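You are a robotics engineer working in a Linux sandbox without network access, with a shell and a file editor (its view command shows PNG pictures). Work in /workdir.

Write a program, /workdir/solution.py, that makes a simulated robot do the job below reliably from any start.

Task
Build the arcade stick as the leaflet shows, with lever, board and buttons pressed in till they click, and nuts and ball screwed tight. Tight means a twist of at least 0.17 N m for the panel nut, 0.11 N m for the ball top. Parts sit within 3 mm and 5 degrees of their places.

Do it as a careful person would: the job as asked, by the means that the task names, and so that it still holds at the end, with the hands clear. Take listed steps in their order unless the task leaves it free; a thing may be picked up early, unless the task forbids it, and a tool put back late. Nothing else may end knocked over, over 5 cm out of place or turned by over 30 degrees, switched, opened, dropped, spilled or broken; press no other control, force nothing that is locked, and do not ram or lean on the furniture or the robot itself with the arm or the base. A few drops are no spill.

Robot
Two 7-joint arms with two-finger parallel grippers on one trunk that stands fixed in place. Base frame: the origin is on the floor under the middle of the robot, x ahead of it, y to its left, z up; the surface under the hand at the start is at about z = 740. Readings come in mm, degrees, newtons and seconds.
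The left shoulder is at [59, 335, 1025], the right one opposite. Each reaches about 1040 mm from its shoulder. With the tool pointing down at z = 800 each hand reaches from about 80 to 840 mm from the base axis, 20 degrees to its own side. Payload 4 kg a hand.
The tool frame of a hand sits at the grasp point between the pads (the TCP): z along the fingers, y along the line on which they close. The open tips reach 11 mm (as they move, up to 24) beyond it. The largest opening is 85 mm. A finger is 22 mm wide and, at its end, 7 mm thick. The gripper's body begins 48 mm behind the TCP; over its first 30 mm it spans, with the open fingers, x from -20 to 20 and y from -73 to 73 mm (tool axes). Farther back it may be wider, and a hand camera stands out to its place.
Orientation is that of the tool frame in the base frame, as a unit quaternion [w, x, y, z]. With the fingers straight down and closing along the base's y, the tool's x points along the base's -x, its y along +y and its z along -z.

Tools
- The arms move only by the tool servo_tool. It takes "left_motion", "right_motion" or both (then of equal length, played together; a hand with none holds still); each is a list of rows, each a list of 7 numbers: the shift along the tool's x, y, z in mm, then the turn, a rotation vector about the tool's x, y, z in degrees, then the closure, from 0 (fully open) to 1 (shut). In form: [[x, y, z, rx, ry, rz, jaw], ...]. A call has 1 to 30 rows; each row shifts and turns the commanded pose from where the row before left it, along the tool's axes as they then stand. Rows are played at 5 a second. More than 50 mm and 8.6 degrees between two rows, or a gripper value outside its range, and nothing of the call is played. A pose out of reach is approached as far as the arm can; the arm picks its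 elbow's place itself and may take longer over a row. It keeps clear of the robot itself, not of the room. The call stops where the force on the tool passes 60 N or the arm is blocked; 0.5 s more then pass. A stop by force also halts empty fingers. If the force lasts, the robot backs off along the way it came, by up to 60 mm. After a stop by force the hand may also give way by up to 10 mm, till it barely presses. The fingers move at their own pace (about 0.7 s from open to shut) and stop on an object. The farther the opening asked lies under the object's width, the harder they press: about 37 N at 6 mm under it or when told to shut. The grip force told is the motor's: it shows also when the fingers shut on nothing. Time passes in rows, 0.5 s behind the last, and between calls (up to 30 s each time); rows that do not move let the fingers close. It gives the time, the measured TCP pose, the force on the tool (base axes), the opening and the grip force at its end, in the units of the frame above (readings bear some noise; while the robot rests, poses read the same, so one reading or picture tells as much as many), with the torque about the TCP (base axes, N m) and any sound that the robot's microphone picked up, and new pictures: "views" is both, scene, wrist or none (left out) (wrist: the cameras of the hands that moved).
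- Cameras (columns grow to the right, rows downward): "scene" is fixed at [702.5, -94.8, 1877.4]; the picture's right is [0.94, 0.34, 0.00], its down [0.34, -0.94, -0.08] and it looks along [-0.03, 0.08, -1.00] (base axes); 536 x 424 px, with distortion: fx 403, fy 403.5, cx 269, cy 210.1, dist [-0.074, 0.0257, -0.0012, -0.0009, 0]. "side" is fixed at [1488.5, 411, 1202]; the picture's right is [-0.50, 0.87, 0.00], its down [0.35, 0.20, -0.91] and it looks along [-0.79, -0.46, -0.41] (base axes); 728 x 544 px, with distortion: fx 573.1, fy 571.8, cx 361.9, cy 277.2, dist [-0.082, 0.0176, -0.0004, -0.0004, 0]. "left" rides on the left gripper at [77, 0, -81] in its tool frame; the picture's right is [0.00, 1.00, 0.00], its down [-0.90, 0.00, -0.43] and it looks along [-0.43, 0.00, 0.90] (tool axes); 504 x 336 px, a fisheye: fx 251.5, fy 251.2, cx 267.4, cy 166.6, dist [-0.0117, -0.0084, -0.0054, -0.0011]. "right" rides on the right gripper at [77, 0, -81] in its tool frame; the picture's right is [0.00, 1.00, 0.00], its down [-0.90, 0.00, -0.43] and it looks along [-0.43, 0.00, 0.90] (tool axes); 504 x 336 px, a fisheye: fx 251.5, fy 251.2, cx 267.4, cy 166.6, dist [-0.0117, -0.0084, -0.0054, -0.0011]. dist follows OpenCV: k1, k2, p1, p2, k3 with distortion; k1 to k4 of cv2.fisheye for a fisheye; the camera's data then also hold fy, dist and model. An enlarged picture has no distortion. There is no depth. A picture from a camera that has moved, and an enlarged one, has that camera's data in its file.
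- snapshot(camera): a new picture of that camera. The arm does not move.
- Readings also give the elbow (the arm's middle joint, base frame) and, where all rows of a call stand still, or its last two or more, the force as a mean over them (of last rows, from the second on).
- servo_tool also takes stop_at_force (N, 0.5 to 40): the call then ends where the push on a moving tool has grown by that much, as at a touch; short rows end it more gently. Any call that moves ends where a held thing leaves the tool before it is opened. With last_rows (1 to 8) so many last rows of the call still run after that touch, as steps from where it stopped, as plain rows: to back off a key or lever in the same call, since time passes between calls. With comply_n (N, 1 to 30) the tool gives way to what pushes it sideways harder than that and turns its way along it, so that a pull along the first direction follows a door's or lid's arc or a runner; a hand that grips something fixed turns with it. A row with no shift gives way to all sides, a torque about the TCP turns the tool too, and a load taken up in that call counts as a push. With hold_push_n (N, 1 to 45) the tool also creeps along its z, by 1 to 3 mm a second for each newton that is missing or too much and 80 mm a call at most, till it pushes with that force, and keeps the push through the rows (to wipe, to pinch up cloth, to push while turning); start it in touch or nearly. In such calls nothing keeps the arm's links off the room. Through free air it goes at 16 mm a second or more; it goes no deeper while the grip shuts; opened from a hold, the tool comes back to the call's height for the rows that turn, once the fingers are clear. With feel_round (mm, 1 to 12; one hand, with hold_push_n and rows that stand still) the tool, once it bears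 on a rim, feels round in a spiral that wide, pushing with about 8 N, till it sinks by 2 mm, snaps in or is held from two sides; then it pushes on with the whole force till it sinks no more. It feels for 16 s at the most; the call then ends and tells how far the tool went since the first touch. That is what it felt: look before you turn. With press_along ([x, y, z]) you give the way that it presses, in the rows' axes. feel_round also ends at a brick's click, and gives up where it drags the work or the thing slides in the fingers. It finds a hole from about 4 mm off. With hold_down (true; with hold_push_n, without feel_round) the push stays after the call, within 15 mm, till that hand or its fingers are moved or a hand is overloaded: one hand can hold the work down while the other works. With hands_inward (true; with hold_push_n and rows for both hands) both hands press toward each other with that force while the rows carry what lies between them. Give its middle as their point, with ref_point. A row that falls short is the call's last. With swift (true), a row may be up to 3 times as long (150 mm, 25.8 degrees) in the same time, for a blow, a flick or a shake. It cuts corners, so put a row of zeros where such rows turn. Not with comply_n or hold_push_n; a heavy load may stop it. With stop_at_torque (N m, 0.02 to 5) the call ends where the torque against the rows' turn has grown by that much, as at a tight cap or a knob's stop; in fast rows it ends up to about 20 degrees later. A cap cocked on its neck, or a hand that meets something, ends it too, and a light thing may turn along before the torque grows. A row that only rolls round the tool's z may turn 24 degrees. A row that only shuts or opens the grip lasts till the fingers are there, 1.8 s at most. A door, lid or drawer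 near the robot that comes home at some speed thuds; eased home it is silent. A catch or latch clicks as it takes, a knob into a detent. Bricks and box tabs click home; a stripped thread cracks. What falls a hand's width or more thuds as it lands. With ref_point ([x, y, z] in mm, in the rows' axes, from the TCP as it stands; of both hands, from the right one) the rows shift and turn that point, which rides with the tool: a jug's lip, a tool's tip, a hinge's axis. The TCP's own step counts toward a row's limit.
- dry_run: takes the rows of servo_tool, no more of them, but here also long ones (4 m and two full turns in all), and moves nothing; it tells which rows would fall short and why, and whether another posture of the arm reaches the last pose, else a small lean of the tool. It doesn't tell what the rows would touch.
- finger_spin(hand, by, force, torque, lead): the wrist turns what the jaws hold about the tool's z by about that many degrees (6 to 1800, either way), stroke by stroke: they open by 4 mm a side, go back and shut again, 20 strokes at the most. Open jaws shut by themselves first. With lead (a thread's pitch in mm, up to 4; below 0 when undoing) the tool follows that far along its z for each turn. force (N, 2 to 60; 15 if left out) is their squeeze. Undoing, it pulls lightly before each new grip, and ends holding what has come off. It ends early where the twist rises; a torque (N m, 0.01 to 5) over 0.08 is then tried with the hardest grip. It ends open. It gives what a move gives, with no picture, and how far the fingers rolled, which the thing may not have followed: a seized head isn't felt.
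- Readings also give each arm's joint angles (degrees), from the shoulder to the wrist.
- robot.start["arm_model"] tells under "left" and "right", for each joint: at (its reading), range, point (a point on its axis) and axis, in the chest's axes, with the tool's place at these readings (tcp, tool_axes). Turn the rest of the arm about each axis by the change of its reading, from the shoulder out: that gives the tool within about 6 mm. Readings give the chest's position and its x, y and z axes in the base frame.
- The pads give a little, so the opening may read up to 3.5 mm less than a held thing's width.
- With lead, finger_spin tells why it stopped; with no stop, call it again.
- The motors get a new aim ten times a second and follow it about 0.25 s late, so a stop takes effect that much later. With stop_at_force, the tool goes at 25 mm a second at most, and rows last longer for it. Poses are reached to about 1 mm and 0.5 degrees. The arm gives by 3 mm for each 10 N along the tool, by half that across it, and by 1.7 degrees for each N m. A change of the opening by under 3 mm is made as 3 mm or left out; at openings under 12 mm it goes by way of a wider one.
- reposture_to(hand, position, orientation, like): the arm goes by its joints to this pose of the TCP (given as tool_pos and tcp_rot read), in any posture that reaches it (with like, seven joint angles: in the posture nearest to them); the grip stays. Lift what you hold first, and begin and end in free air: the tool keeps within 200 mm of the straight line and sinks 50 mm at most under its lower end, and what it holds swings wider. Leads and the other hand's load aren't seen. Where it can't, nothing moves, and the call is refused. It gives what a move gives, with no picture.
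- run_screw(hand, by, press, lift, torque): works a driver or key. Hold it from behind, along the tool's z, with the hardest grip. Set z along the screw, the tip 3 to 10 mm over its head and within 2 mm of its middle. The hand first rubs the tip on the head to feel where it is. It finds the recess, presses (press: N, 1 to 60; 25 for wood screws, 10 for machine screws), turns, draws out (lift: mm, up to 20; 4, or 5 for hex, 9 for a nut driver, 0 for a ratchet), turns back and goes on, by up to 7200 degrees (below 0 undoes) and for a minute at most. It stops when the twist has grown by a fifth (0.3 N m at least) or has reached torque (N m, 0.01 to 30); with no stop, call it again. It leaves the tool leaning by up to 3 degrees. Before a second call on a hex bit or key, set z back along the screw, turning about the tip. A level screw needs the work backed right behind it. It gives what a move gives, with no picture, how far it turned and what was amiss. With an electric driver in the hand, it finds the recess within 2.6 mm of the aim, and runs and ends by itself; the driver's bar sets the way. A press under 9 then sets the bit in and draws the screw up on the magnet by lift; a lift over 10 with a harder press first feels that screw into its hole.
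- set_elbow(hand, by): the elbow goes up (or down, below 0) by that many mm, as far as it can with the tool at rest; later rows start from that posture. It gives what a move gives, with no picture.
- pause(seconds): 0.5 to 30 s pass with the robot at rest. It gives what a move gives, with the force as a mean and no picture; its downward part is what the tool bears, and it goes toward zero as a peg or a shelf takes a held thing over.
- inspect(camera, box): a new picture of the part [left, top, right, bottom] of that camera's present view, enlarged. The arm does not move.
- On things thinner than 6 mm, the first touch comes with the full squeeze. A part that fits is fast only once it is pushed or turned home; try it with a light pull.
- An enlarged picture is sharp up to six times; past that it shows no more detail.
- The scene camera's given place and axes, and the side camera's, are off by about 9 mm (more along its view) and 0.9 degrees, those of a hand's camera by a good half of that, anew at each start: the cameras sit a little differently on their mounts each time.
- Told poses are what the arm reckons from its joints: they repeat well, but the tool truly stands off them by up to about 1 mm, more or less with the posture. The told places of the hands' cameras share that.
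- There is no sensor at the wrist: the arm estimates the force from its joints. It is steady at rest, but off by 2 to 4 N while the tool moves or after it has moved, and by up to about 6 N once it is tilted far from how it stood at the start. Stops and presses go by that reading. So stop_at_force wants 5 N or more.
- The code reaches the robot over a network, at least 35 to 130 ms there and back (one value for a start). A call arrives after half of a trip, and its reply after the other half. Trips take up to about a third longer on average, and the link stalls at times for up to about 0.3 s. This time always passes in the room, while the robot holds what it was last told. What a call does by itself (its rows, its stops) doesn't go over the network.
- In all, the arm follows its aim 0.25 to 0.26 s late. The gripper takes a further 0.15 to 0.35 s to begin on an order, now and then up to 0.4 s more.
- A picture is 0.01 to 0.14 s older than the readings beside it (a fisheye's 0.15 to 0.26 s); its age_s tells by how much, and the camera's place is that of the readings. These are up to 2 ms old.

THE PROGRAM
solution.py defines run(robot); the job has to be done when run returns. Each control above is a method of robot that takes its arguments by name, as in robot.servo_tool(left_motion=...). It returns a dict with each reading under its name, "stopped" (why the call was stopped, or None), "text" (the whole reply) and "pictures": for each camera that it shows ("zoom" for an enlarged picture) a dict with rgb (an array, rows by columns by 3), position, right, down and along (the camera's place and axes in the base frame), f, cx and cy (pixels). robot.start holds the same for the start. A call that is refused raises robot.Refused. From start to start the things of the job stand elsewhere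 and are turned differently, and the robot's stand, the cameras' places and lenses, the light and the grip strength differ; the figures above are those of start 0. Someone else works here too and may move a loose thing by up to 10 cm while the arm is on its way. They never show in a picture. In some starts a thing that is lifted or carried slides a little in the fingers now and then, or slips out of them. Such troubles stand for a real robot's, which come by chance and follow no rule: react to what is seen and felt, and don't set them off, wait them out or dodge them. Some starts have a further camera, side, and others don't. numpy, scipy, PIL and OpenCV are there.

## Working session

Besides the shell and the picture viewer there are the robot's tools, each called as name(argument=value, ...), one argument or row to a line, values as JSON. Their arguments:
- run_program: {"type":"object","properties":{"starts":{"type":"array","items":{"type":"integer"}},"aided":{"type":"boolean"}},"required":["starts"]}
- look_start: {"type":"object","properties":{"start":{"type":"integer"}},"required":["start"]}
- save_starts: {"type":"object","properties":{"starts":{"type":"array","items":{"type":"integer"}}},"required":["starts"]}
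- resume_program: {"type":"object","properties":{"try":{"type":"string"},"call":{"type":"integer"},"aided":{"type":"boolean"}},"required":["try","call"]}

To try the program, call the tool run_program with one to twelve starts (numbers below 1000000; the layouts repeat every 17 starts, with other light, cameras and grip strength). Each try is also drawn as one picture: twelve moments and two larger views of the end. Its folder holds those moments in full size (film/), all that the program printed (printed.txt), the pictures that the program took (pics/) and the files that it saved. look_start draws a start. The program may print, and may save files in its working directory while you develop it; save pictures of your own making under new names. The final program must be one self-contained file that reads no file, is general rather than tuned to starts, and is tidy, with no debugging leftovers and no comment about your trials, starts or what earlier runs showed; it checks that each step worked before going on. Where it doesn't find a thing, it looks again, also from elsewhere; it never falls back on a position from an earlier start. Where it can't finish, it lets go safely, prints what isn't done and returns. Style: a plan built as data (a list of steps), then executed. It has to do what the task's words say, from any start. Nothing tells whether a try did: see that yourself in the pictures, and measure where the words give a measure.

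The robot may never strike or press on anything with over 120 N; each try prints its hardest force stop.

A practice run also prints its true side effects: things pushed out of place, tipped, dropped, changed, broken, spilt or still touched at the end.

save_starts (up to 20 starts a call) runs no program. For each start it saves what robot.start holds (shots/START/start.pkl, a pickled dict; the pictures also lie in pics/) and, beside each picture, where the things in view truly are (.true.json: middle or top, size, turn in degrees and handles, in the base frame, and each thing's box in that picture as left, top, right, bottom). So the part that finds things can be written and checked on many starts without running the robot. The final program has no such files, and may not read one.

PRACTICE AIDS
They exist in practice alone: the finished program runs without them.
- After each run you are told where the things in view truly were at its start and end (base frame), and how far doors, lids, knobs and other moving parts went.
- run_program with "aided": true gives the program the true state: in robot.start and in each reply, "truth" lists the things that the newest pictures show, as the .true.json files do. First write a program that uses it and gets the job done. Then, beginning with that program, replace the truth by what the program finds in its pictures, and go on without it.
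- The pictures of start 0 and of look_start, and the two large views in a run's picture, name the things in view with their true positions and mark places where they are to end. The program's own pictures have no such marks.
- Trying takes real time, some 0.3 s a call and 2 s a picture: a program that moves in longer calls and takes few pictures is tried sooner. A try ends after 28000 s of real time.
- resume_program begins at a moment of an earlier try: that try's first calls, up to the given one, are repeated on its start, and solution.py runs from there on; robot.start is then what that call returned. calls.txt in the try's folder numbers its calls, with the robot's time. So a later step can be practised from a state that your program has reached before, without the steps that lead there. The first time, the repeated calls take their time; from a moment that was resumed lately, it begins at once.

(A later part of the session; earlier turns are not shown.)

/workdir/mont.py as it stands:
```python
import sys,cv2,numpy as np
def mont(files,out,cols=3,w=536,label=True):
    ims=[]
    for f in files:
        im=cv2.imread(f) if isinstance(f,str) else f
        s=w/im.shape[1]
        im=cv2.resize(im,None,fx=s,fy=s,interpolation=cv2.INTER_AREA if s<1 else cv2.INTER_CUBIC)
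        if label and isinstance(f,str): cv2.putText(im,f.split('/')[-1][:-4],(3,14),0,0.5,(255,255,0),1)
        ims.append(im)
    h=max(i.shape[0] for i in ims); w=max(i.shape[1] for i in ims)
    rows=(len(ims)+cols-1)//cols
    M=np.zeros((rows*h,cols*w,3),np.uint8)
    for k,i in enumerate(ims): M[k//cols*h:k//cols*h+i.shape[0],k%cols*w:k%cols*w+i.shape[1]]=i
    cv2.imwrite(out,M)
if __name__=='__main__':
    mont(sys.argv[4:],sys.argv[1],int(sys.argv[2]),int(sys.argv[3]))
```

View /workdir/tmp/a.png

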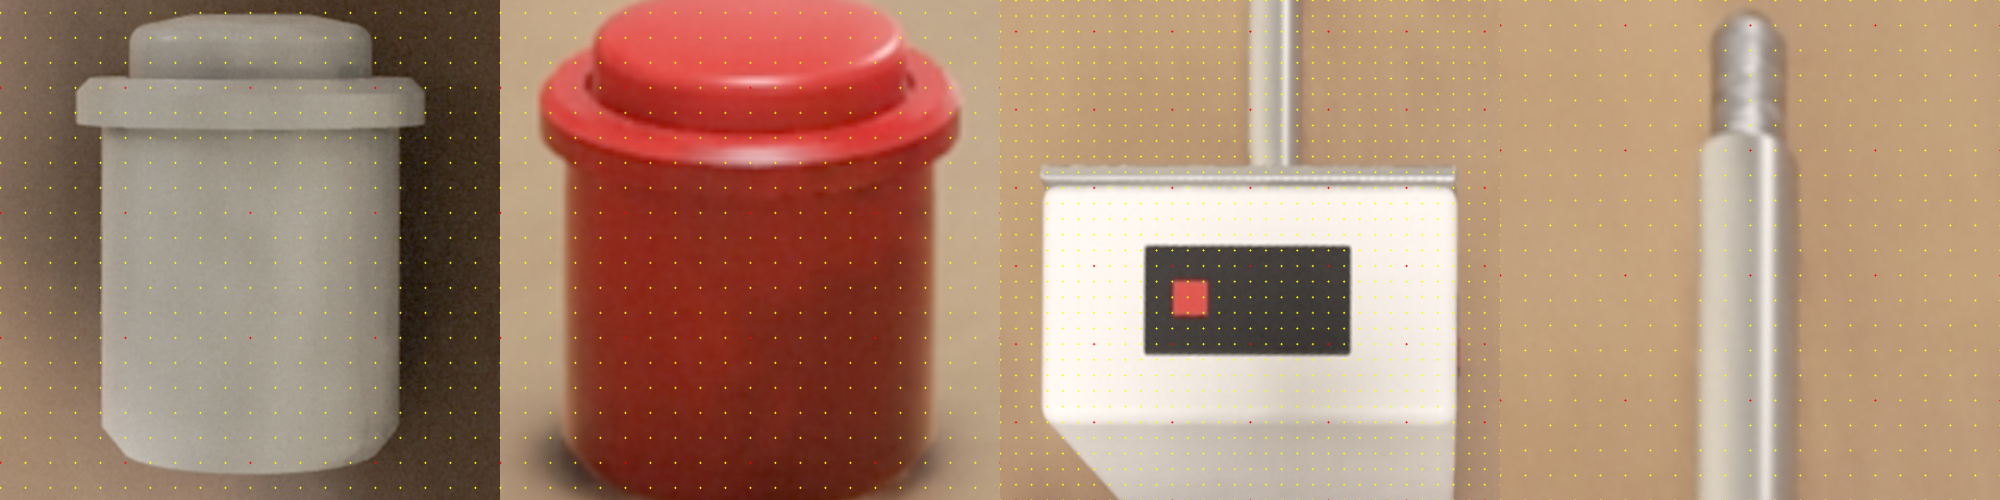

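```bash
cd /workdir && ls -la . src tmp runs && cat src/a_geom.py src/b_kin.py
```

```text
.:
total 80
drwxr-xr-x  8 agent agent  4096 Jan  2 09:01 .
drwxr-xr-x 22 root  root   4096 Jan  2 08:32 ..
-rw-r--r--  1 agent agent 25049 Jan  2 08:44 all.txt
-rw-r--r--  1 agent agent  3089 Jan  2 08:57 dev0.py
-rw-r--r--  1 agent agent  2079 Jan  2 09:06 devlib.py
-rw-r--r--  1 agent agent   762 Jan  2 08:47 mont.py
drwxr-xr-x  2 agent agent  4096 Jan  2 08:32 pics
drwxr-xr-x  8 agent agent  4096 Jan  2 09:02 runs
drwxr-xr-x 19 agent agent  4096 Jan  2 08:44 shots
-rw-r--r--  1 agent agent  1676 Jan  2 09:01 solution.py
drwxr-xr-x  2 agent agent  4096 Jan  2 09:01 src
drwxr-xr-x  3 agent agent  4096 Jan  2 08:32 start0
drwxr-xr-x  2 agent agent  4096 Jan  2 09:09 tmp

runs:
total 32
drwxr-xr-x 8 agent agent 4096 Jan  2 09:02 .
drwxr-xr-x 8 agent agent 4096 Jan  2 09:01 ..
drwxr-xr-x 4 agent agent 4096 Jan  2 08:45 002_start11
drwxr-xr-x 4 agent agent 4096 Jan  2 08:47 003_start11
drwxr-xr-x 4 agent agent 4096 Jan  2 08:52 004_start16
drwxr-xr-x 4 agent agent 4096 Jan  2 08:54 005_start16
drwxr-xr-x 4 agent agent 4096 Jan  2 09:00 006_start11
drwxr-xr-x 4 agent agent 4096 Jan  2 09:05 007_start11

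src:
total 32
drwxr-xr-x 2 agent agent  4096 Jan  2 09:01 .
drwxr-xr-x 8 agent agent  4096 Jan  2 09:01 ..
-rw-r--r-- 1 agent agent  2324 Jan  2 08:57 a_geom.py
-rw-r--r-- 1 agent agent  2644 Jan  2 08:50 b_kin.py
-rw-r--r-- 1 agent agent  2911 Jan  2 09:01 c_shot.py
-rw-r--r-- 1 agent agent 10225 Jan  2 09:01 d_solid.py

tmp:
total 14696
drwxr-xr-x 2 agent agent    4096 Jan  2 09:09 .
drwxr-xr-x 8 agent agent    4096 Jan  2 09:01 ..
-rw-r--r-- 1 agent agent  965156 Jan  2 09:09 a.png
-rw-r--r-- 1 agent agent 3742886 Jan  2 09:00 b.png
-rw-r--r-- 1 agent agent    1624 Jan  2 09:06 dims.py
-rw-r--r-- 1 agent agent    2354 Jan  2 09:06 dims2.py
-rw-r--r-- 1 agent agent    1870 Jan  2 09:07 dims3.py
-rw-r--r-- 1 agent agent    1652 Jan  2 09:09 dims4.py
-rw-r--r-- 1 agent agent    1074 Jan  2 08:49 easels.pkl
-rw-r--r-- 1 agent agent     278 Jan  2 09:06 fix11.pkl
-rw-r--r-- 1 agent agent    1148 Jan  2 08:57 iktest.py
-rw-r--r-- 1 agent agent 3131725 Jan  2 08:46 leaf.png
-rw-r--r-- 1 agent agent    1148 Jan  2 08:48 leaf.py
-rw-r--r-- 1 agent agent    1507 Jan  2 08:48 leaf2.py
-rw-r--r-- 1 agent agent    1509 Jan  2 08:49 leaf3.py
-rw-r--r-- 1 agent agent     935 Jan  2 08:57 panel.py
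-rw-r--r-- 1 agent agent    2588 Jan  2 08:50 reach.py
-rw-r--r-- 1 agent agent 3757077 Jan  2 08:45 scenes0.png
-rw-r--r-- 1 agent agent 3385588 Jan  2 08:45 scenes1.png
import math

import cv2
import numpy as np
from scipy.optimize import least_squares
from scipy.spatial.transform import Rotation

# ---------------------------------------------------------------- geometry

X, Y, Z = np.eye(3)


def unit(v):
    v = np.asarray(v, float)
    return v / (np.linalg.norm(v, axis=-1, keepdims=True) + 1e-12)


def wrap(deg, period=360.0):
    return (deg + period / 2) % period - period / 2


def heading(deg):
    return np.array([math.cos(math.radians(deg)), math.sin(math.radians(deg)), 0.0])


def bearing(v):
    return math.degrees(math.atan2(v[1], v[0]))


def rot(vec_deg):
    return cv2.Rodrigues(np.radians(np.asarray(vec_deg, float)))[0]


def rotvec(R):
    return np.degrees(Rotation.from_matrix(R[:3, :3]).as_rotvec())


def frame(R=np.eye(3), p=(0, 0, 0)):
    T = np.eye(4)
    T[:3, :3], T[:3, 3] = R, p
    return T


def flat(x, y, z, yaw):
    return frame(rot(Z * yaw), (x, y, z))


def inverse(T):
    return frame(T[:3, :3].T, -T[:3, :3].T @ T[:3, 3])


def apply(T, P):
    return np.asarray(P, float) @ T[:3, :3].T + T[:3, 3]


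def shifted(T, d):
    return frame(T[:3, :3], T[:3, 3] + d)


def backed(T, mm):
    return shifted(T, -mm * T[:3, 2])


def turned(T, vec_deg, pivot):
    R = rot(vec_deg)
    return frame(R @ T[:3, :3], pivot + R @ (T[:3, 3] - pivot))


def tool_pose(p, yaw, lean=0.0):
    """Fingers down with the camera towards yaw; lean swings the fingers towards the camera's side."""
    x = heading(yaw)
    return frame(np.column_stack([x, np.cross(-Z, x), -Z]) @ rot(Y * lean), p)


def between(A, B, s):
    R = A[:3, :3] @ rot(s * rotvec(A[:3, :3].T @ B[:3, :3]))
    return frame(R, A[:3, 3] + s * (B[:3, 3] - A[:3, 3]))


def gap(A, B):
    return np.linalg.norm(A[:3, 3] - B[:3, 3]), np.linalg.norm(rotvec(A[:3, :3].T @ B[:3, :3]))


def glide(A, B, steps, laps=0):
    """Poses from A to B: a straight line, the shortest swing of the fingers, and a roll with extra laps."""
    axis = np.cross(A[:3, 2], B[:3, 2])
    swing = unit(axis) * math.degrees(math.atan2(np.linalg.norm(axis), A[:3, 2] @ B[:3, 2]))
    roll = rotvec((rot(swing) @ A[:3, :3]).T @ B[:3, :3])[2] + 360 * laps
    return [frame(rot(swing * s) @ A[:3, :3] @ rot(Z * roll * s), A[:3, 3] + s * (B[:3, 3] - A[:3, 3]))
            for s in np.arange(1, steps + 1) / steps]


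# ---------------------------------------------------------------- arm kinematics

class Kinematics:
    """One arm as a chain of axes, from the model that the robot tells at the start."""

    def __init__(self, model, chest):
        self.zero = np.array(model["at"], float)
        self.low, self.high = np.array(model["range"], float).T
        self.points = apply(chest, model["point"])
        self.axes = unit(model["axis"]) @ chest[:3, :3].T
        u, _, vt = np.linalg.svd(np.array(model["tool_axes"], float).T)
        self.home = chest @ frame(u @ vt, model["tcp"])
        self.cross = np.array([np.cross(np.eye(3), a) for a in self.axes])
        self.square = self.cross @ self.cross

    def chain(self, Q):
        """Tool poses, joint points and joint axes for a batch of postures."""
        a = np.radians(np.atleast_2d(Q) - self.zero)[..., None, None]
        steps = np.eye(3) + np.sin(a) * self.cross + (1 - np.cos(a)) * self.square
        n = len(a)
        R, p = np.tile(np.eye(3), (n, 1, 1)), np.zeros((n, 3))
        points, axes = np.empty((n, 7, 3)), np.empty((n, 7, 3))
        for j in range(7):
            points[:, j], axes[:, j] = R @ self.points[j] + p, R @ self.axes[j]
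            R = R @ steps[:, j]
            p = points[:, j] - R @ self.points[j]
        T = np.tile(np.eye(4), (n, 1, 1))
        T[:, :3, :3], T[:, :3, 3] = R @ self.home[:3, :3], R @ self.home[:3, 3] + p
        return T, points, axes

    def solve(self, goals, seeds, rounds=30, margin=4.0):
        """Damped least squares from each seed; gives the postures and which of them reach their goal."""
        Q = np.array(np.atleast_2d(seeds), float)
        goals = np.broadcast_to(goals, (len(Q), 4, 4))
        miss = np.full(len(Q), np.inf)
        for _ in range(rounds):
            live = np.flatnonzero(miss > 0.2)
            if not len(live):
                break
            T, points, axes = self.chain(Q[live])
            turn = Rotation.from_matrix(goals[live, :3, :3] @ T[:, :3, :3].transpose(0, 2, 1)).as_rotvec()
            error = np.hstack([goals[live, :3, 3] - T[:, :3, 3], 250 * turn])
            miss[live] = np.linalg.norm(error, axis=1)
            J = np.concatenate([np.cross(axes, T[:, None, :3, 3] - points), 250 * axes], 2)
            damping = (20 + 8 * miss[live])[:, None, None] * np.eye(6)
            step = np.degrees(J @ np.linalg.solve(J.transpose(0, 2, 1) @ J + damping, error[..., None]))[..., 0]
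            step /= np.maximum(1, np.abs(step).max(1, keepdims=True) / 25)
            Q[live] = np.clip(Q[live] + step, self.low + margin, self.high - margin)
        return Q, miss < 1.0
```

```bash
cd /workdir && cat src/c_shot.py src/d_solid.py devlib.py dev0.py solution.py
```

```text
# ---------------------------------------------------------------- pictures

class Shot:
    """A picture with its lens and the camera's pose in the base frame."""

    def __init__(self, picture, fix=np.eye(4)):
        self.rgb = np.asarray(picture["rgb"], np.float32)
        u, _, vt = np.linalg.svd(np.column_stack([picture["right"], picture["down"], picture["along"]]))
        self.told = frame(u @ vt, picture["position"])
        self.pose = self.told @ fix
        self.f = np.array([picture["f"], picture.get("fy", picture["f"])], float)
        self.centre = np.array([picture["cx"], picture["cy"]], float)
        self.dist = picture.get("dist")
        self.fisheye = picture.get("model") == "fisheye"
        self.size = np.array(self.rgb.shape[1::-1])
        self.hidden = np.zeros(self.rgb.shape[:2], np.uint8)
        self.smooth = cv2.GaussianBlur(self.rgb, (0, 0), 0.7)
        self.fields = {}

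    @property
    def eye(self):
        return self.pose[:3, 3]

    def bend(self, xy):
        if self.dist is None:
            return xy
        k, r2 = self.dist, (xy * xy).sum(-1, keepdims=True) + 1e-12
        if self.fisheye:
            t = np.arctan(np.sqrt(r2))
            s = np.minimum(t * t, 1.4)
            return xy * t * (1 + s * (k[0] + s * (k[1] + s * (k[2] + s * k[3])))) / np.sqrt(r2)
        r2 = np.minimum(r2, 1.5)
        p = np.array([k[3], k[2]])
        return xy * (1 + r2 * (k[0] + r2 * (k[1] + r2 * k[4])) + 2 * (xy @ p)[..., None]) + r2 * p

    def project(self, P):
        d = (np.asarray(P, float) - self.eye) @ self.pose[:3, :3]
        return self.bend(d[..., :2] / np.maximum(d[..., 2:], 1e-3)) * self.f + self.centre

    def rays(self, uv):
        seen = (np.asarray(uv, float) - self.centre) / self.f
        xy = seen + 1e-9
        for _ in range(40 if self.dist is not None else 0):
            xy = xy + seen - self.bend(xy)
        return unit(np.concatenate([xy, np.ones_like(xy[..., :1])], -1) @ self.pose[:3, :3].T)

    def on_plane(self, uv, z):
        d = self.rays(uv)
        return self.eye + d * (z - self.eye[2]) / d[..., 2:]

    def shows(self, uv, margin=2):
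        inside = ((uv >= margin) & (uv < self.size - 1 - margin)).all(-1)
        at = np.clip(uv, 0, self.size - 1).astype(int)
        return inside & (self.hidden[at[..., 1], at[..., 0]] == 0)

    def colours(self, uv, image=None):
        image = self.rgb if image is None else image
        grid = np.asarray(uv, np.float32)
        grid = grid if grid.ndim == 3 else grid.reshape(-1, 1, 2)
        out = cv2.remap(image, grid, None, cv2.INTER_LINEAR, borderMode=cv2.BORDER_REPLICATE)
        return out.reshape(np.shape(uv)[:-1] + image.shape[2:])

    def scale(self, P):
        """Pixels per millimetre at P."""
        across = unit(np.cross(P - self.eye, self.pose[:3, 1]))
        return float(np.linalg.norm(self.project(P + across) - self.project(P)))


# ---------------------------------------------------------------- shapes and how they are matched to pictures

class Solid:
    """Upright cylinders (x, y, r, z0, z1), boxes (low, high), a sphere, and rings and patches drawn on them."""

    def __init__(self, cylinders=(), boxes=(), sphere=None, rings=(), patches=()):
        self.cylinders = np.array(cylinders, float).reshape(-1, 5)
        self.boxes = np.array(boxes, float).reshape(-1, 2, 3)
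        self.sphere, self.rings, self.patches = sphere, list(rings), list(patches)
        self.cache = {}
        self.cloud = self.lines(4.0)[0] if sphere is None else sphere * unit(
            np.array([[math.cos(2.4 * i), math.sin(2.4 * i), math.tan(math.asin(i / 100 - 0.995))] for i in range(200)]))
        self.middle = (self.cloud.min(0) + self.cloud.max(0)) / 2
        self.radius = np.linalg.norm(self.cloud - self.middle, axis=1).max()

    @staticmethod
    def ring(centre, r, step, u=X, v=Y):
        a = np.linspace(0, 2 * np.pi, max(12, int(2 * np.pi * r / step)), endpoint=False)[:, None]
        return centre + r * (np.cos(a) * u + np.sin(a) * v), np.cos(a) * v - np.sin(a) * u

    @staticmethod
    def segment(a, b, step):
        n = max(2, int(np.linalg.norm(b - a) / step))
        return a + (b - a) * (np.arange(n)[:, None] + 0.5) / n, np.tile(unit(b - a), (n, 1))

    def lines(self, step):
        """Points and directions along the edges that don't depend on the view."""
        if step not in self.cache:
            out = [(np.zeros((0, 3)), np.zeros((0, 3)))]
            out += [self.ring((x, y, z), r, step) for x, y, r, *ends in self.cylinders for z in ends]
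            out += [self.ring((x, y, z), r, step) for x, y, r, z in self.rings]
            for box in [*self.boxes, *np.array(self.patches, float)]:
                for axis in np.flatnonzero(box[1] - box[0] > 0):
                    starts = {(box[i, 0], box[j, 1], box[k, 2]) for i, j, k in np.ndindex(2, 2, 2) if (i, j, k)[axis] == 0}
                    out += [self.segment(np.array(a), a + np.eye(3)[axis] * (box[1] - box[0]), step) for a in sorted(starts)]
            self.cache[step] = tuple(map(np.vstack, zip(*out)))
        return self.cache[step]

    def hides(self, P, eye, grow=-0.12):
        """Whether the solid lies between the eye and each point."""
        d = eye - P + 1e-7
        blocked = np.zeros(len(P), bool)
        for low, high in self.boxes:
            a, b = (low - grow - P) / d, (high + grow - P) / d
            blocked |= np.maximum(np.minimum(a, b).max(1), 0) < np.minimum(np.maximum(a, b).min(1), 1)
        for x, y, r, z0, z1 in self.cylinders:
            q, dd = P[:, :2] - (x, y), (d[:, :2] ** 2).sum(1)
            mid = -(q * d[:, :2]).sum(1) / dd
            half = np.sqrt(np.maximum(mid ** 2 - ((q * q).sum(1) - (r + grow) ** 2) / dd, 0))
            a, b = (z0 - grow - P[:, 2]) / d[:, 2], (z1 + grow - P[:, 2]) / d[:, 2]
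            blocked |= np.maximum(np.maximum(mid - half, np.minimum(a, b)), 0) < np.minimum(mid + half, np.maximum(a, b))
        if self.sphere:
            along = np.clip(-(P * d).sum(1) / (d * d).sum(1), 0, 1)[:, None]
            blocked |= np.linalg.norm(P + along * d, axis=1) < self.sphere + grow
        return blocked

    def edges(self, eye, step):
        """The edges and outlines seen from the eye, all in the solid's own frame."""
        out = [self.lines(step)]
        for x, y, r, z0, z1 in self.cylinders:
            to_eye = eye - (x, y, eye[2])
            far = np.linalg.norm(to_eye)
            if far > 1.2 * r and z1 - z0 > 2.5:
                for sign in (1, -1):
                    foot = r * heading(bearing(to_eye) + sign * math.degrees(math.acos(r / far))) + (x, y, 0)
                    out.append(self.segment(foot + z0 * Z, foot + z1 * Z, step))
        if self.sphere:
            k, u = self.sphere / np.linalg.norm(eye), unit(np.cross(eye, (0.3, 0.9, 0.01)))
            out.append(self.ring(eye * k * k, self.sphere * math.sqrt(1 - k * k), step, u, np.cross(unit(eye), u)))
        P, D = map(np.vstack, zip(*out))
        seen = ~self.hides(P, eye)
        return P[seen], D[seen]


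def outline(shot, solid, T, step=None):
    """Where a solid's visible edges fall in a picture: points in space, pixels and normals."""
    if step is None:
        step = max(3.0 / shot.scale(apply(T, solid.middle)), solid.radius / 40)
        step = 2.0 ** round(math.log2(step))
    P, D = solid.edges(apply(inverse(T), shot.eye), step)
    P, D = apply(T, P), D @ T[:3, :3].T
    uv = shot.project(P)
    along = shot.project(P + 0.2 * D) - uv
    size = np.linalg.norm(along, axis=1)
    keep = size > 0.25 * (np.percentile(size, 80) if len(size) else 0)
    return P[keep], uv[keep], unit(along[keep])[:, ::-1] * (1, -1)


def silhouette(shot, solid, T, grow=0.0):
    mask = np.zeros(shot.hidden.shape, np.uint8)
    hull = cv2.convexHull(np.clip(shot.project(apply(T, solid.cloud)), -3000, 3000).round().astype(np.int32))
    cv2.fillConvexPoly(mask, hull, 1)
    width = int(round(2 * abs(grow) * shot.scale(apply(T, solid.middle))))
    if width:
        cv2.polylines(mask, [hull], True, int(grow > 0), min(width, 200))
    return mask


def edge_field(shot, blur):
    """Per pixel: how clearly an edge runs there, as a vector at twice its normal's angle."""
    if blur not in shot.fields:
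        image = cv2.GaussianBlur(shot.rgb, (0, 0), blur)
        gx, gy = (cv2.Sobel(image, cv2.CV_32F, *k, scale=0.125) for k in ((1, 0), (0, 1)))
        xx, yy, xy = (gx * gx).mean(2), (gy * gy).mean(2), (gx * gy).mean(2)
        floor = ((1.0 + 0.022 * cv2.blur(image.mean(2), (9, 9))) * (1.0 / blur) ** 0.7) ** 2
        shot.fields[blur] = np.dstack([xx - yy, 2 * xy]) / (xx + yy + floor)[..., None] * (shot.hidden == 0)[..., None]
    return shot.fields[blur]


def search(shot, solid, poses, reach, blur=1.0, slide=(X, Y)):
    """Tries each pose slid by up to reach mm; gives (score, pose) pairs, the best first."""
    found = []
    for T in poses:
        middle = apply(T, solid.middle)
        _, uv, normal = outline(shot, solid, T)
        if len(uv) < 8:
            continue
        keep = np.linspace(0, len(uv) - 1, min(len(uv), 260)).astype(int)
        uv, (nx, ny) = uv[keep], normal[keep].T
        span = int(reach * shot.scale(middle)) + 1
        soft = max(blur, round(span / 12) / 2)
        stride = max(1, int(soft))
        offsets = np.arange(-(span // stride), span // stride + 1) * stride
        field = edge_field(shot, soft)
        cols = np.clip(uv[:, :1].round().astype(int) + offsets, -1, shot.size[0]) + 1
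        rows = np.clip(uv[:, 1:].round().astype(int) + offsets, -1, shot.size[1]) + 1
        patch = np.pad(field, ((1, 1), (1, 1), (0, 0)))[rows[:, :, None], cols[:, None, :]]
        score = np.einsum("nijk,nk->ij", patch, np.c_[nx * nx - ny * ny, 2 * nx * ny].astype(np.float32)) / len(uv)
        score[np.hypot(offsets[:, None], offsets) > span] = -1
        i, j = np.unravel_index(score.argmax(), score.shape)
        ray = shot.rays(shot.project(middle) + (offsets[j], offsets[i]))
        up = np.cross(*slide)
        found.append((float(score[i, j]), shifted(T, shot.eye + ray * ((middle - shot.eye) @ up) / (ray @ up) - middle)))
    return sorted(found, key=lambda pair: -pair[0])


def edge_offsets(shot, uv, normal, span):
    """For each outline point, the distance along its normal to the nearest clear edge, and its strength."""
    s = np.arange(-span - 1.5, span + 1.6, 0.5)
    across = normal[:, None, ::-1] * (1, -1)
    line = uv[:, None] + s[:, None] * normal[:, None]
    profile = sum(shot.colours(line + k * across, shot.smooth) for k in (-1.2, 0, 1.2)) / 3
    slope = np.linalg.norm(profile[:, 2:] - profile[:, :-2], axis=2) / math.sqrt(3)
    slope /= 1.0 + 0.022 * profile.mean((1, 2))[:, None]
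    before, here, after, s = slope[:, :-2], slope[:, 1:-1], slope[:, 2:], s[2:-2]
    merit = np.where((here >= before) & (here > after), here / (here + 3) * np.exp(-0.5 * (s / span) ** 2), 0)
    rows, k = np.arange(len(uv)), merit.argmax(1)
    a, b, c = before[rows, k], here[rows, k], after[rows, k]
    offset = s[k] + 0.25 * (a - c) / np.minimum(a - 2 * b + c, -1e-6)
    usable = (merit[rows, k] > 0) & shot.shows(line[:, 0]) & shot.shows(line[:, -1])
    return np.where(usable, offset, 0), usable * b * b / (b * b + 2.0)


def refine(shots, solid, T, freedom, axes=np.eye(3), pivot=None, spans=(4, 3, 2, 2, 1.5)):
    """Fits a pose to the edges in the pictures.

    freedom: how far it may plausibly shift (mm) and turn (degrees) along the given axes.
    Gives the pose and the share of its visible outline that the pictures bear out.
    """
    start, centre = T, apply(T, solid.middle) if pivot is None else pivot
    freedom, total, support = np.asarray(freedom, float), np.zeros(6), 0.0

    def moved(p):
        return shifted(turned(start, axes @ p[3:], centre), axes @ p[:3])

    for span in spans:
        rows, offsets, weights, shown = [], [], [], []
        for shot in shots:
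            P, uv, normal = outline(shot, solid, T)
            if not len(P):
                continue
            offset, weight = edge_offsets(shot, uv, normal, span)
            shifts = [axes[:, k] for k in range(3)] + [np.radians(np.cross(axes[:, k], P - centre)) for k in range(3)]
            rows.append(np.column_stack([((shot.project(P + 0.1 * d) - uv) * normal).sum(1) * 10 for d in shifts]))
            offsets.append(offset), weights.append(weight), shown.append(shot.shows(uv, 4))
        if not rows or sum(map(np.sum, shown)) < 10:
            return T, 0.0
        J, offset, weight = np.vstack(rows) * freedom, np.concatenate(offsets), np.concatenate(weights)
        step, prior = np.zeros(6), total / np.maximum(freedom, 1e-9)
        for width in span * np.array([0.8, 0.5, 0.35, 0.3, 0.3]):
            w = weight / (1 + ((offset - J @ step) / width) ** 2) ** 2
            step = np.linalg.solve(J.T @ (w[:, None] * J) + 3 * np.eye(6), J.T @ (w * offset) - 3 * prior)
        total = total + step * freedom
        T = moved(total)
        support = float((weight * (np.abs(offset - J @ step) < 1.0)).sum() / np.concatenate(shown).sum())
    return T, support
import glob,json,pickle,os,sys,time
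for f in sorted(glob.glob('/workdir/src/[a-x]_*.py')): exec(compile(open(f).read(),f,'exec'))
from mont import mont
np.set_printoptions(suppress=True,precision=2,linewidth=200)
def loadpic(f):
    f=f[:-4] if f.endswith('.png') else f
    d=json.load(open(f+'.json'));d['rgb']=cv2.imread(f+'.png')[...,::-1];return d
def draw(shot,items,k=2,crop=None,gain=1):
    im=np.clip(255*(shot.rgb/255)**(1/gain),0,255).astype(np.uint8)[...,::-1]
    x0=y0=0
    if crop is not None:
        P,half=crop;c=shot.project(np.array(P,float));h=half*shot.scale(np.array(P,float));x0,y0=c-h;k=k/(2*h)
        im=cv2.warpAffine(im,np.array([[k,0,-x0*k],[0,k,-y0*k]]),(int(2*h*k+.5),)*2,flags=cv2.INTER_CUBIC)
    else: im=cv2.warpAffine(im,np.array([[k,0,0],[0,k,0]],float),(int(im.shape[1]*k),int(im.shape[0]*k)),flags=cv2.INTER_CUBIC)
    for solid,T in items:
        _,uv,_=outline(shot,solid,T)
        for p in (uv-(x0,y0))*k:
            if abs(p).max()<5000: cv2.circle(im,tuple((p*16).round().astype(int).tolist()),12,(255,0,255),-1,cv2.LINE_AA,4)
    return im
def sharp(shot,solid,T,step=.5):
    _,uv,n=outline(shot,solid,T,step)
    ok=shot.shows(uv);uv,n=uv[ok],n[ok]
    a=shot.colours(uv+n*.8,shot.smooth);b=shot.colours(uv-n*.8,shot.smooth)
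    g=np.linalg.norm(a-b,axis=1)/(1+.011*(a+b).mean(1))
    return (g/(g+5)).mean()
def fitdims(make,p,views,free,steps=(.8,.4,.2,.1),fixed=(),step=.5,shared=False):
    p=np.array(p,float)
    for h in steps:
        for rep in range(2):
            S=make(p)
            if shared:
                T=refine([s for s,_ in views],S,views[0][1],free)[0];views=[(s,T) for s,_ in views]
            else: views=[(s,refine([s],S,T,free)[0]) for s,T in views]
            for i in range(len(p)):
                if i in fixed: continue
                c=[]
                for k in (0,-2,-1,1,2):
                    q=p.copy();q[i]+=k*h;S=make(q);c.append((sum(sharp(s,S,T,step) for s,T in views),-abs(k),q[i]))
                p[i]=max(c)[2]
    print('dims',p,[T[:3,3] for _,T in views]);return p,views
exec(open('/workdir/devlib.py').read().replace("from mont import mont",""))
class D:
    def __init__(s,robot):
        s.robot=robot; s.r=robot.start; s.jaw={h:1-min(1,s.r[h+'_width']/85) for h in ('left','right')}; s.pics={}
        m=pickle.load(open('/workdir/shots/0/start.pkl','rb'))
        s.K={h:Kinematics(robot.start.get('arm_model',m['arm_model'])[h],frame(p=m['chest position'])) for h in ('left','right')}
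    def pose(s,h):
        q=s.r[h+'_tcp_rot']; return frame(Rotation.from_quat([*q[1:],q[0]]).as_matrix(),s.r[h+'_tool_pos'])
    def call(s,name,**k):
        r=getattr(s.robot,name)(**k)
        if 'left_tool_pos' in r or 'right_tool_pos' in r: s.r={**s.r,**r}
        return r
    def show(s,h,tag=''):
        r=s.r;print(tag,'t',r['t'],r[h+'_tool_pos'],r[h+'_tcp_rot'],'F',r[h+'_ft_force'],'w',r[h+'_width'],r[h+'_grip_force'],r[h+'_joint angles'],r['stopped'] or '',[l for l in r['text'].split('\n') if not l.startswith(('t:','left_','right_','chest','left joints','right joints'))] or '')
    def rows(s,h,T,step=30,deg=7):
        A=s.pose(h);d,a=gap(A,T)
        roll=rotvec(A[:3,:3].T@T[:3,:3])[2];j7=s.r[h+'_joint angles'][6]
        best=None
        for laps in (0,-1,1):
            q=np.array([s.r[h+'_joint angles']]);good=True
            for P in glide(A,T,20,laps): q,ok=s.K[h].solve(P,q);good&=ok[0]
            if good: best=laps;break
        if best is None: print('UNREACHABLE');best=0
        n=max(1,math.ceil(max(d/step,(abs(360*best)-a if best else a)/deg)));P=[A]+glide(A,T,n,best)
        return [[*map(float,(M:=inverse(a)@b)[:3,3]),*map(float,rotvec(M)),s.jaw[h]] for a,b in zip(P,P[1:])]
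    def go(s,h,T,step=30,quiet=False,still=0,**k):
        rows=s.rows(h,T,step)+[[0]*6+[s.jaw[h]]]*still
        for i in range(0,len(rows),30):
            r=s.call('servo_tool',**{h+'_motion':rows[i:i+30]},**k)
            if r['stopped']:break
        if not quiet or r['stopped']: s.show(h,'go err %.2f %.2f'%gap(s.pose(h),T))
        return r
    def grip(s,h,j):
        s.jaw[h]=j;r=s.call('servo_tool',**{h+'_motion':[[0]*6+[j]]});s.show(h,'grip %.2f'%j);return r
    def keep(s,name,r,key):
        s.pics[name]=dict(r['pictures'][key],reply={k:v for k,v in s.r.items() if k not in('pictures','text','arm_model')});cv2.imwrite(name+'.png',s.pics[name]['rgb'][...,::-1]);return s.pics[name]
    def snap(s,cam,name): return s.keep(name,s.call('snapshot',camera=cam),cam)
    def box(s,cam,box,name): return s.keep(name,s.call('inspect',camera=cam,box=box),'zoom')
    def zoom(s,cam,P,half,name):
        p=s.robot.start['pictures'][cam];sh=Shot(p)
        if cam in s.K:
            m=pickle.load(open('/workdir/shots/0/start.pkl','rb'))
            sh.pose=s.pose(cam)@frame(np.array([[0,1,0],[-.902,0,-.431],[-.431,0,.902]]).T,(77,0,-81))
        u,v=sh.project(np.array(P,float));h=half*sh.scale(np.array(P,float));k=sh.size[1]/sh.size[0]
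        b=[max(0,u-h),max(0,v-h*k),min(sh.size[0],u+h),min(sh.size[1],v+h*k)]
        return s.box(cam,[int(round(x)) for x in b],name)
    def save(s): pickle.dump(s.pics,open('pics.pkl','wb'))
exec(open('/workdir/dev0.py').read())
def run(robot):
    d=D(robot);h='left'
    d.go('right',shifted(d.pose('right'),Z*(1100-d.pose('right')[2,3])))
    d.go('right',tool_pose([250,-520,1100],0))
    q=True
    d.go(h,tool_pose([450,120,920],0))
    for a in (-135,-45,45,135):
        d.go(h,tool_pose([450,120,920],a),still=2,quiet=q);d.snap(h,f'spin{a}')
    d.grip(h,0)
    def views(name,P,half,yaws,back=75,leans=(0,-45)):
        for yaw in yaws:
            for lean in leans:
                T=backed(tool_pose(P,yaw,lean),back)
                if lean: T=shifted(T,Z*25)
                d.go(h,shifted(d.pose(h),Z*(900-d.pose(h)[2,3])),quiet=q)
                d.go(h,shifted(T,Z*(900-T[2,3])),quiet=q)
                d.go(h,T,still=2,quiet=q)
                d.zoom(h,P,half,f'{name}_{yaw}_{lean}')
    views('button',[656,348,757],30,(0,90),leans=(0,-30))
    views('ball',[480,325,757],35,(0,90),leans=(0,-30))
    views('cover',[387,206,746],30,(180,120),leans=(0,-30))
    views('nut',[545,92,746],28,(-90,180),leans=(0,))
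    views('small',[542,30,753],30,(30,120),leans=(0,))
    views('sleeve',[439,-189,760],35,(90,140),leans=(0,))
    d.go(h,shifted(d.pose(h),Z*100))
    d.go(h,tool_pose([300,400,1000],0))
    h='right'
    d.go(h,tool_pose([300,-200,1100],0));d.go(h,tool_pose([600,-50,1050],0))
    for k,(P,half,T) in enumerate([([890,-39,746],45,tool_pose([840,-39,830],10,25)),([890,-39,746],45,tool_pose([850,20,840],25,40)),([1028,-59,766],65,tool_pose([940,-60,850],10,50)),([1028,-59,766],65,tool_pose([930,10,850],20,50)),([950,110,750],120,tool_pose([850,80,860],25,45))]):
        d.go(h,T,still=2);d.zoom(h,P,half,f'far{k}')
    d.save()
```

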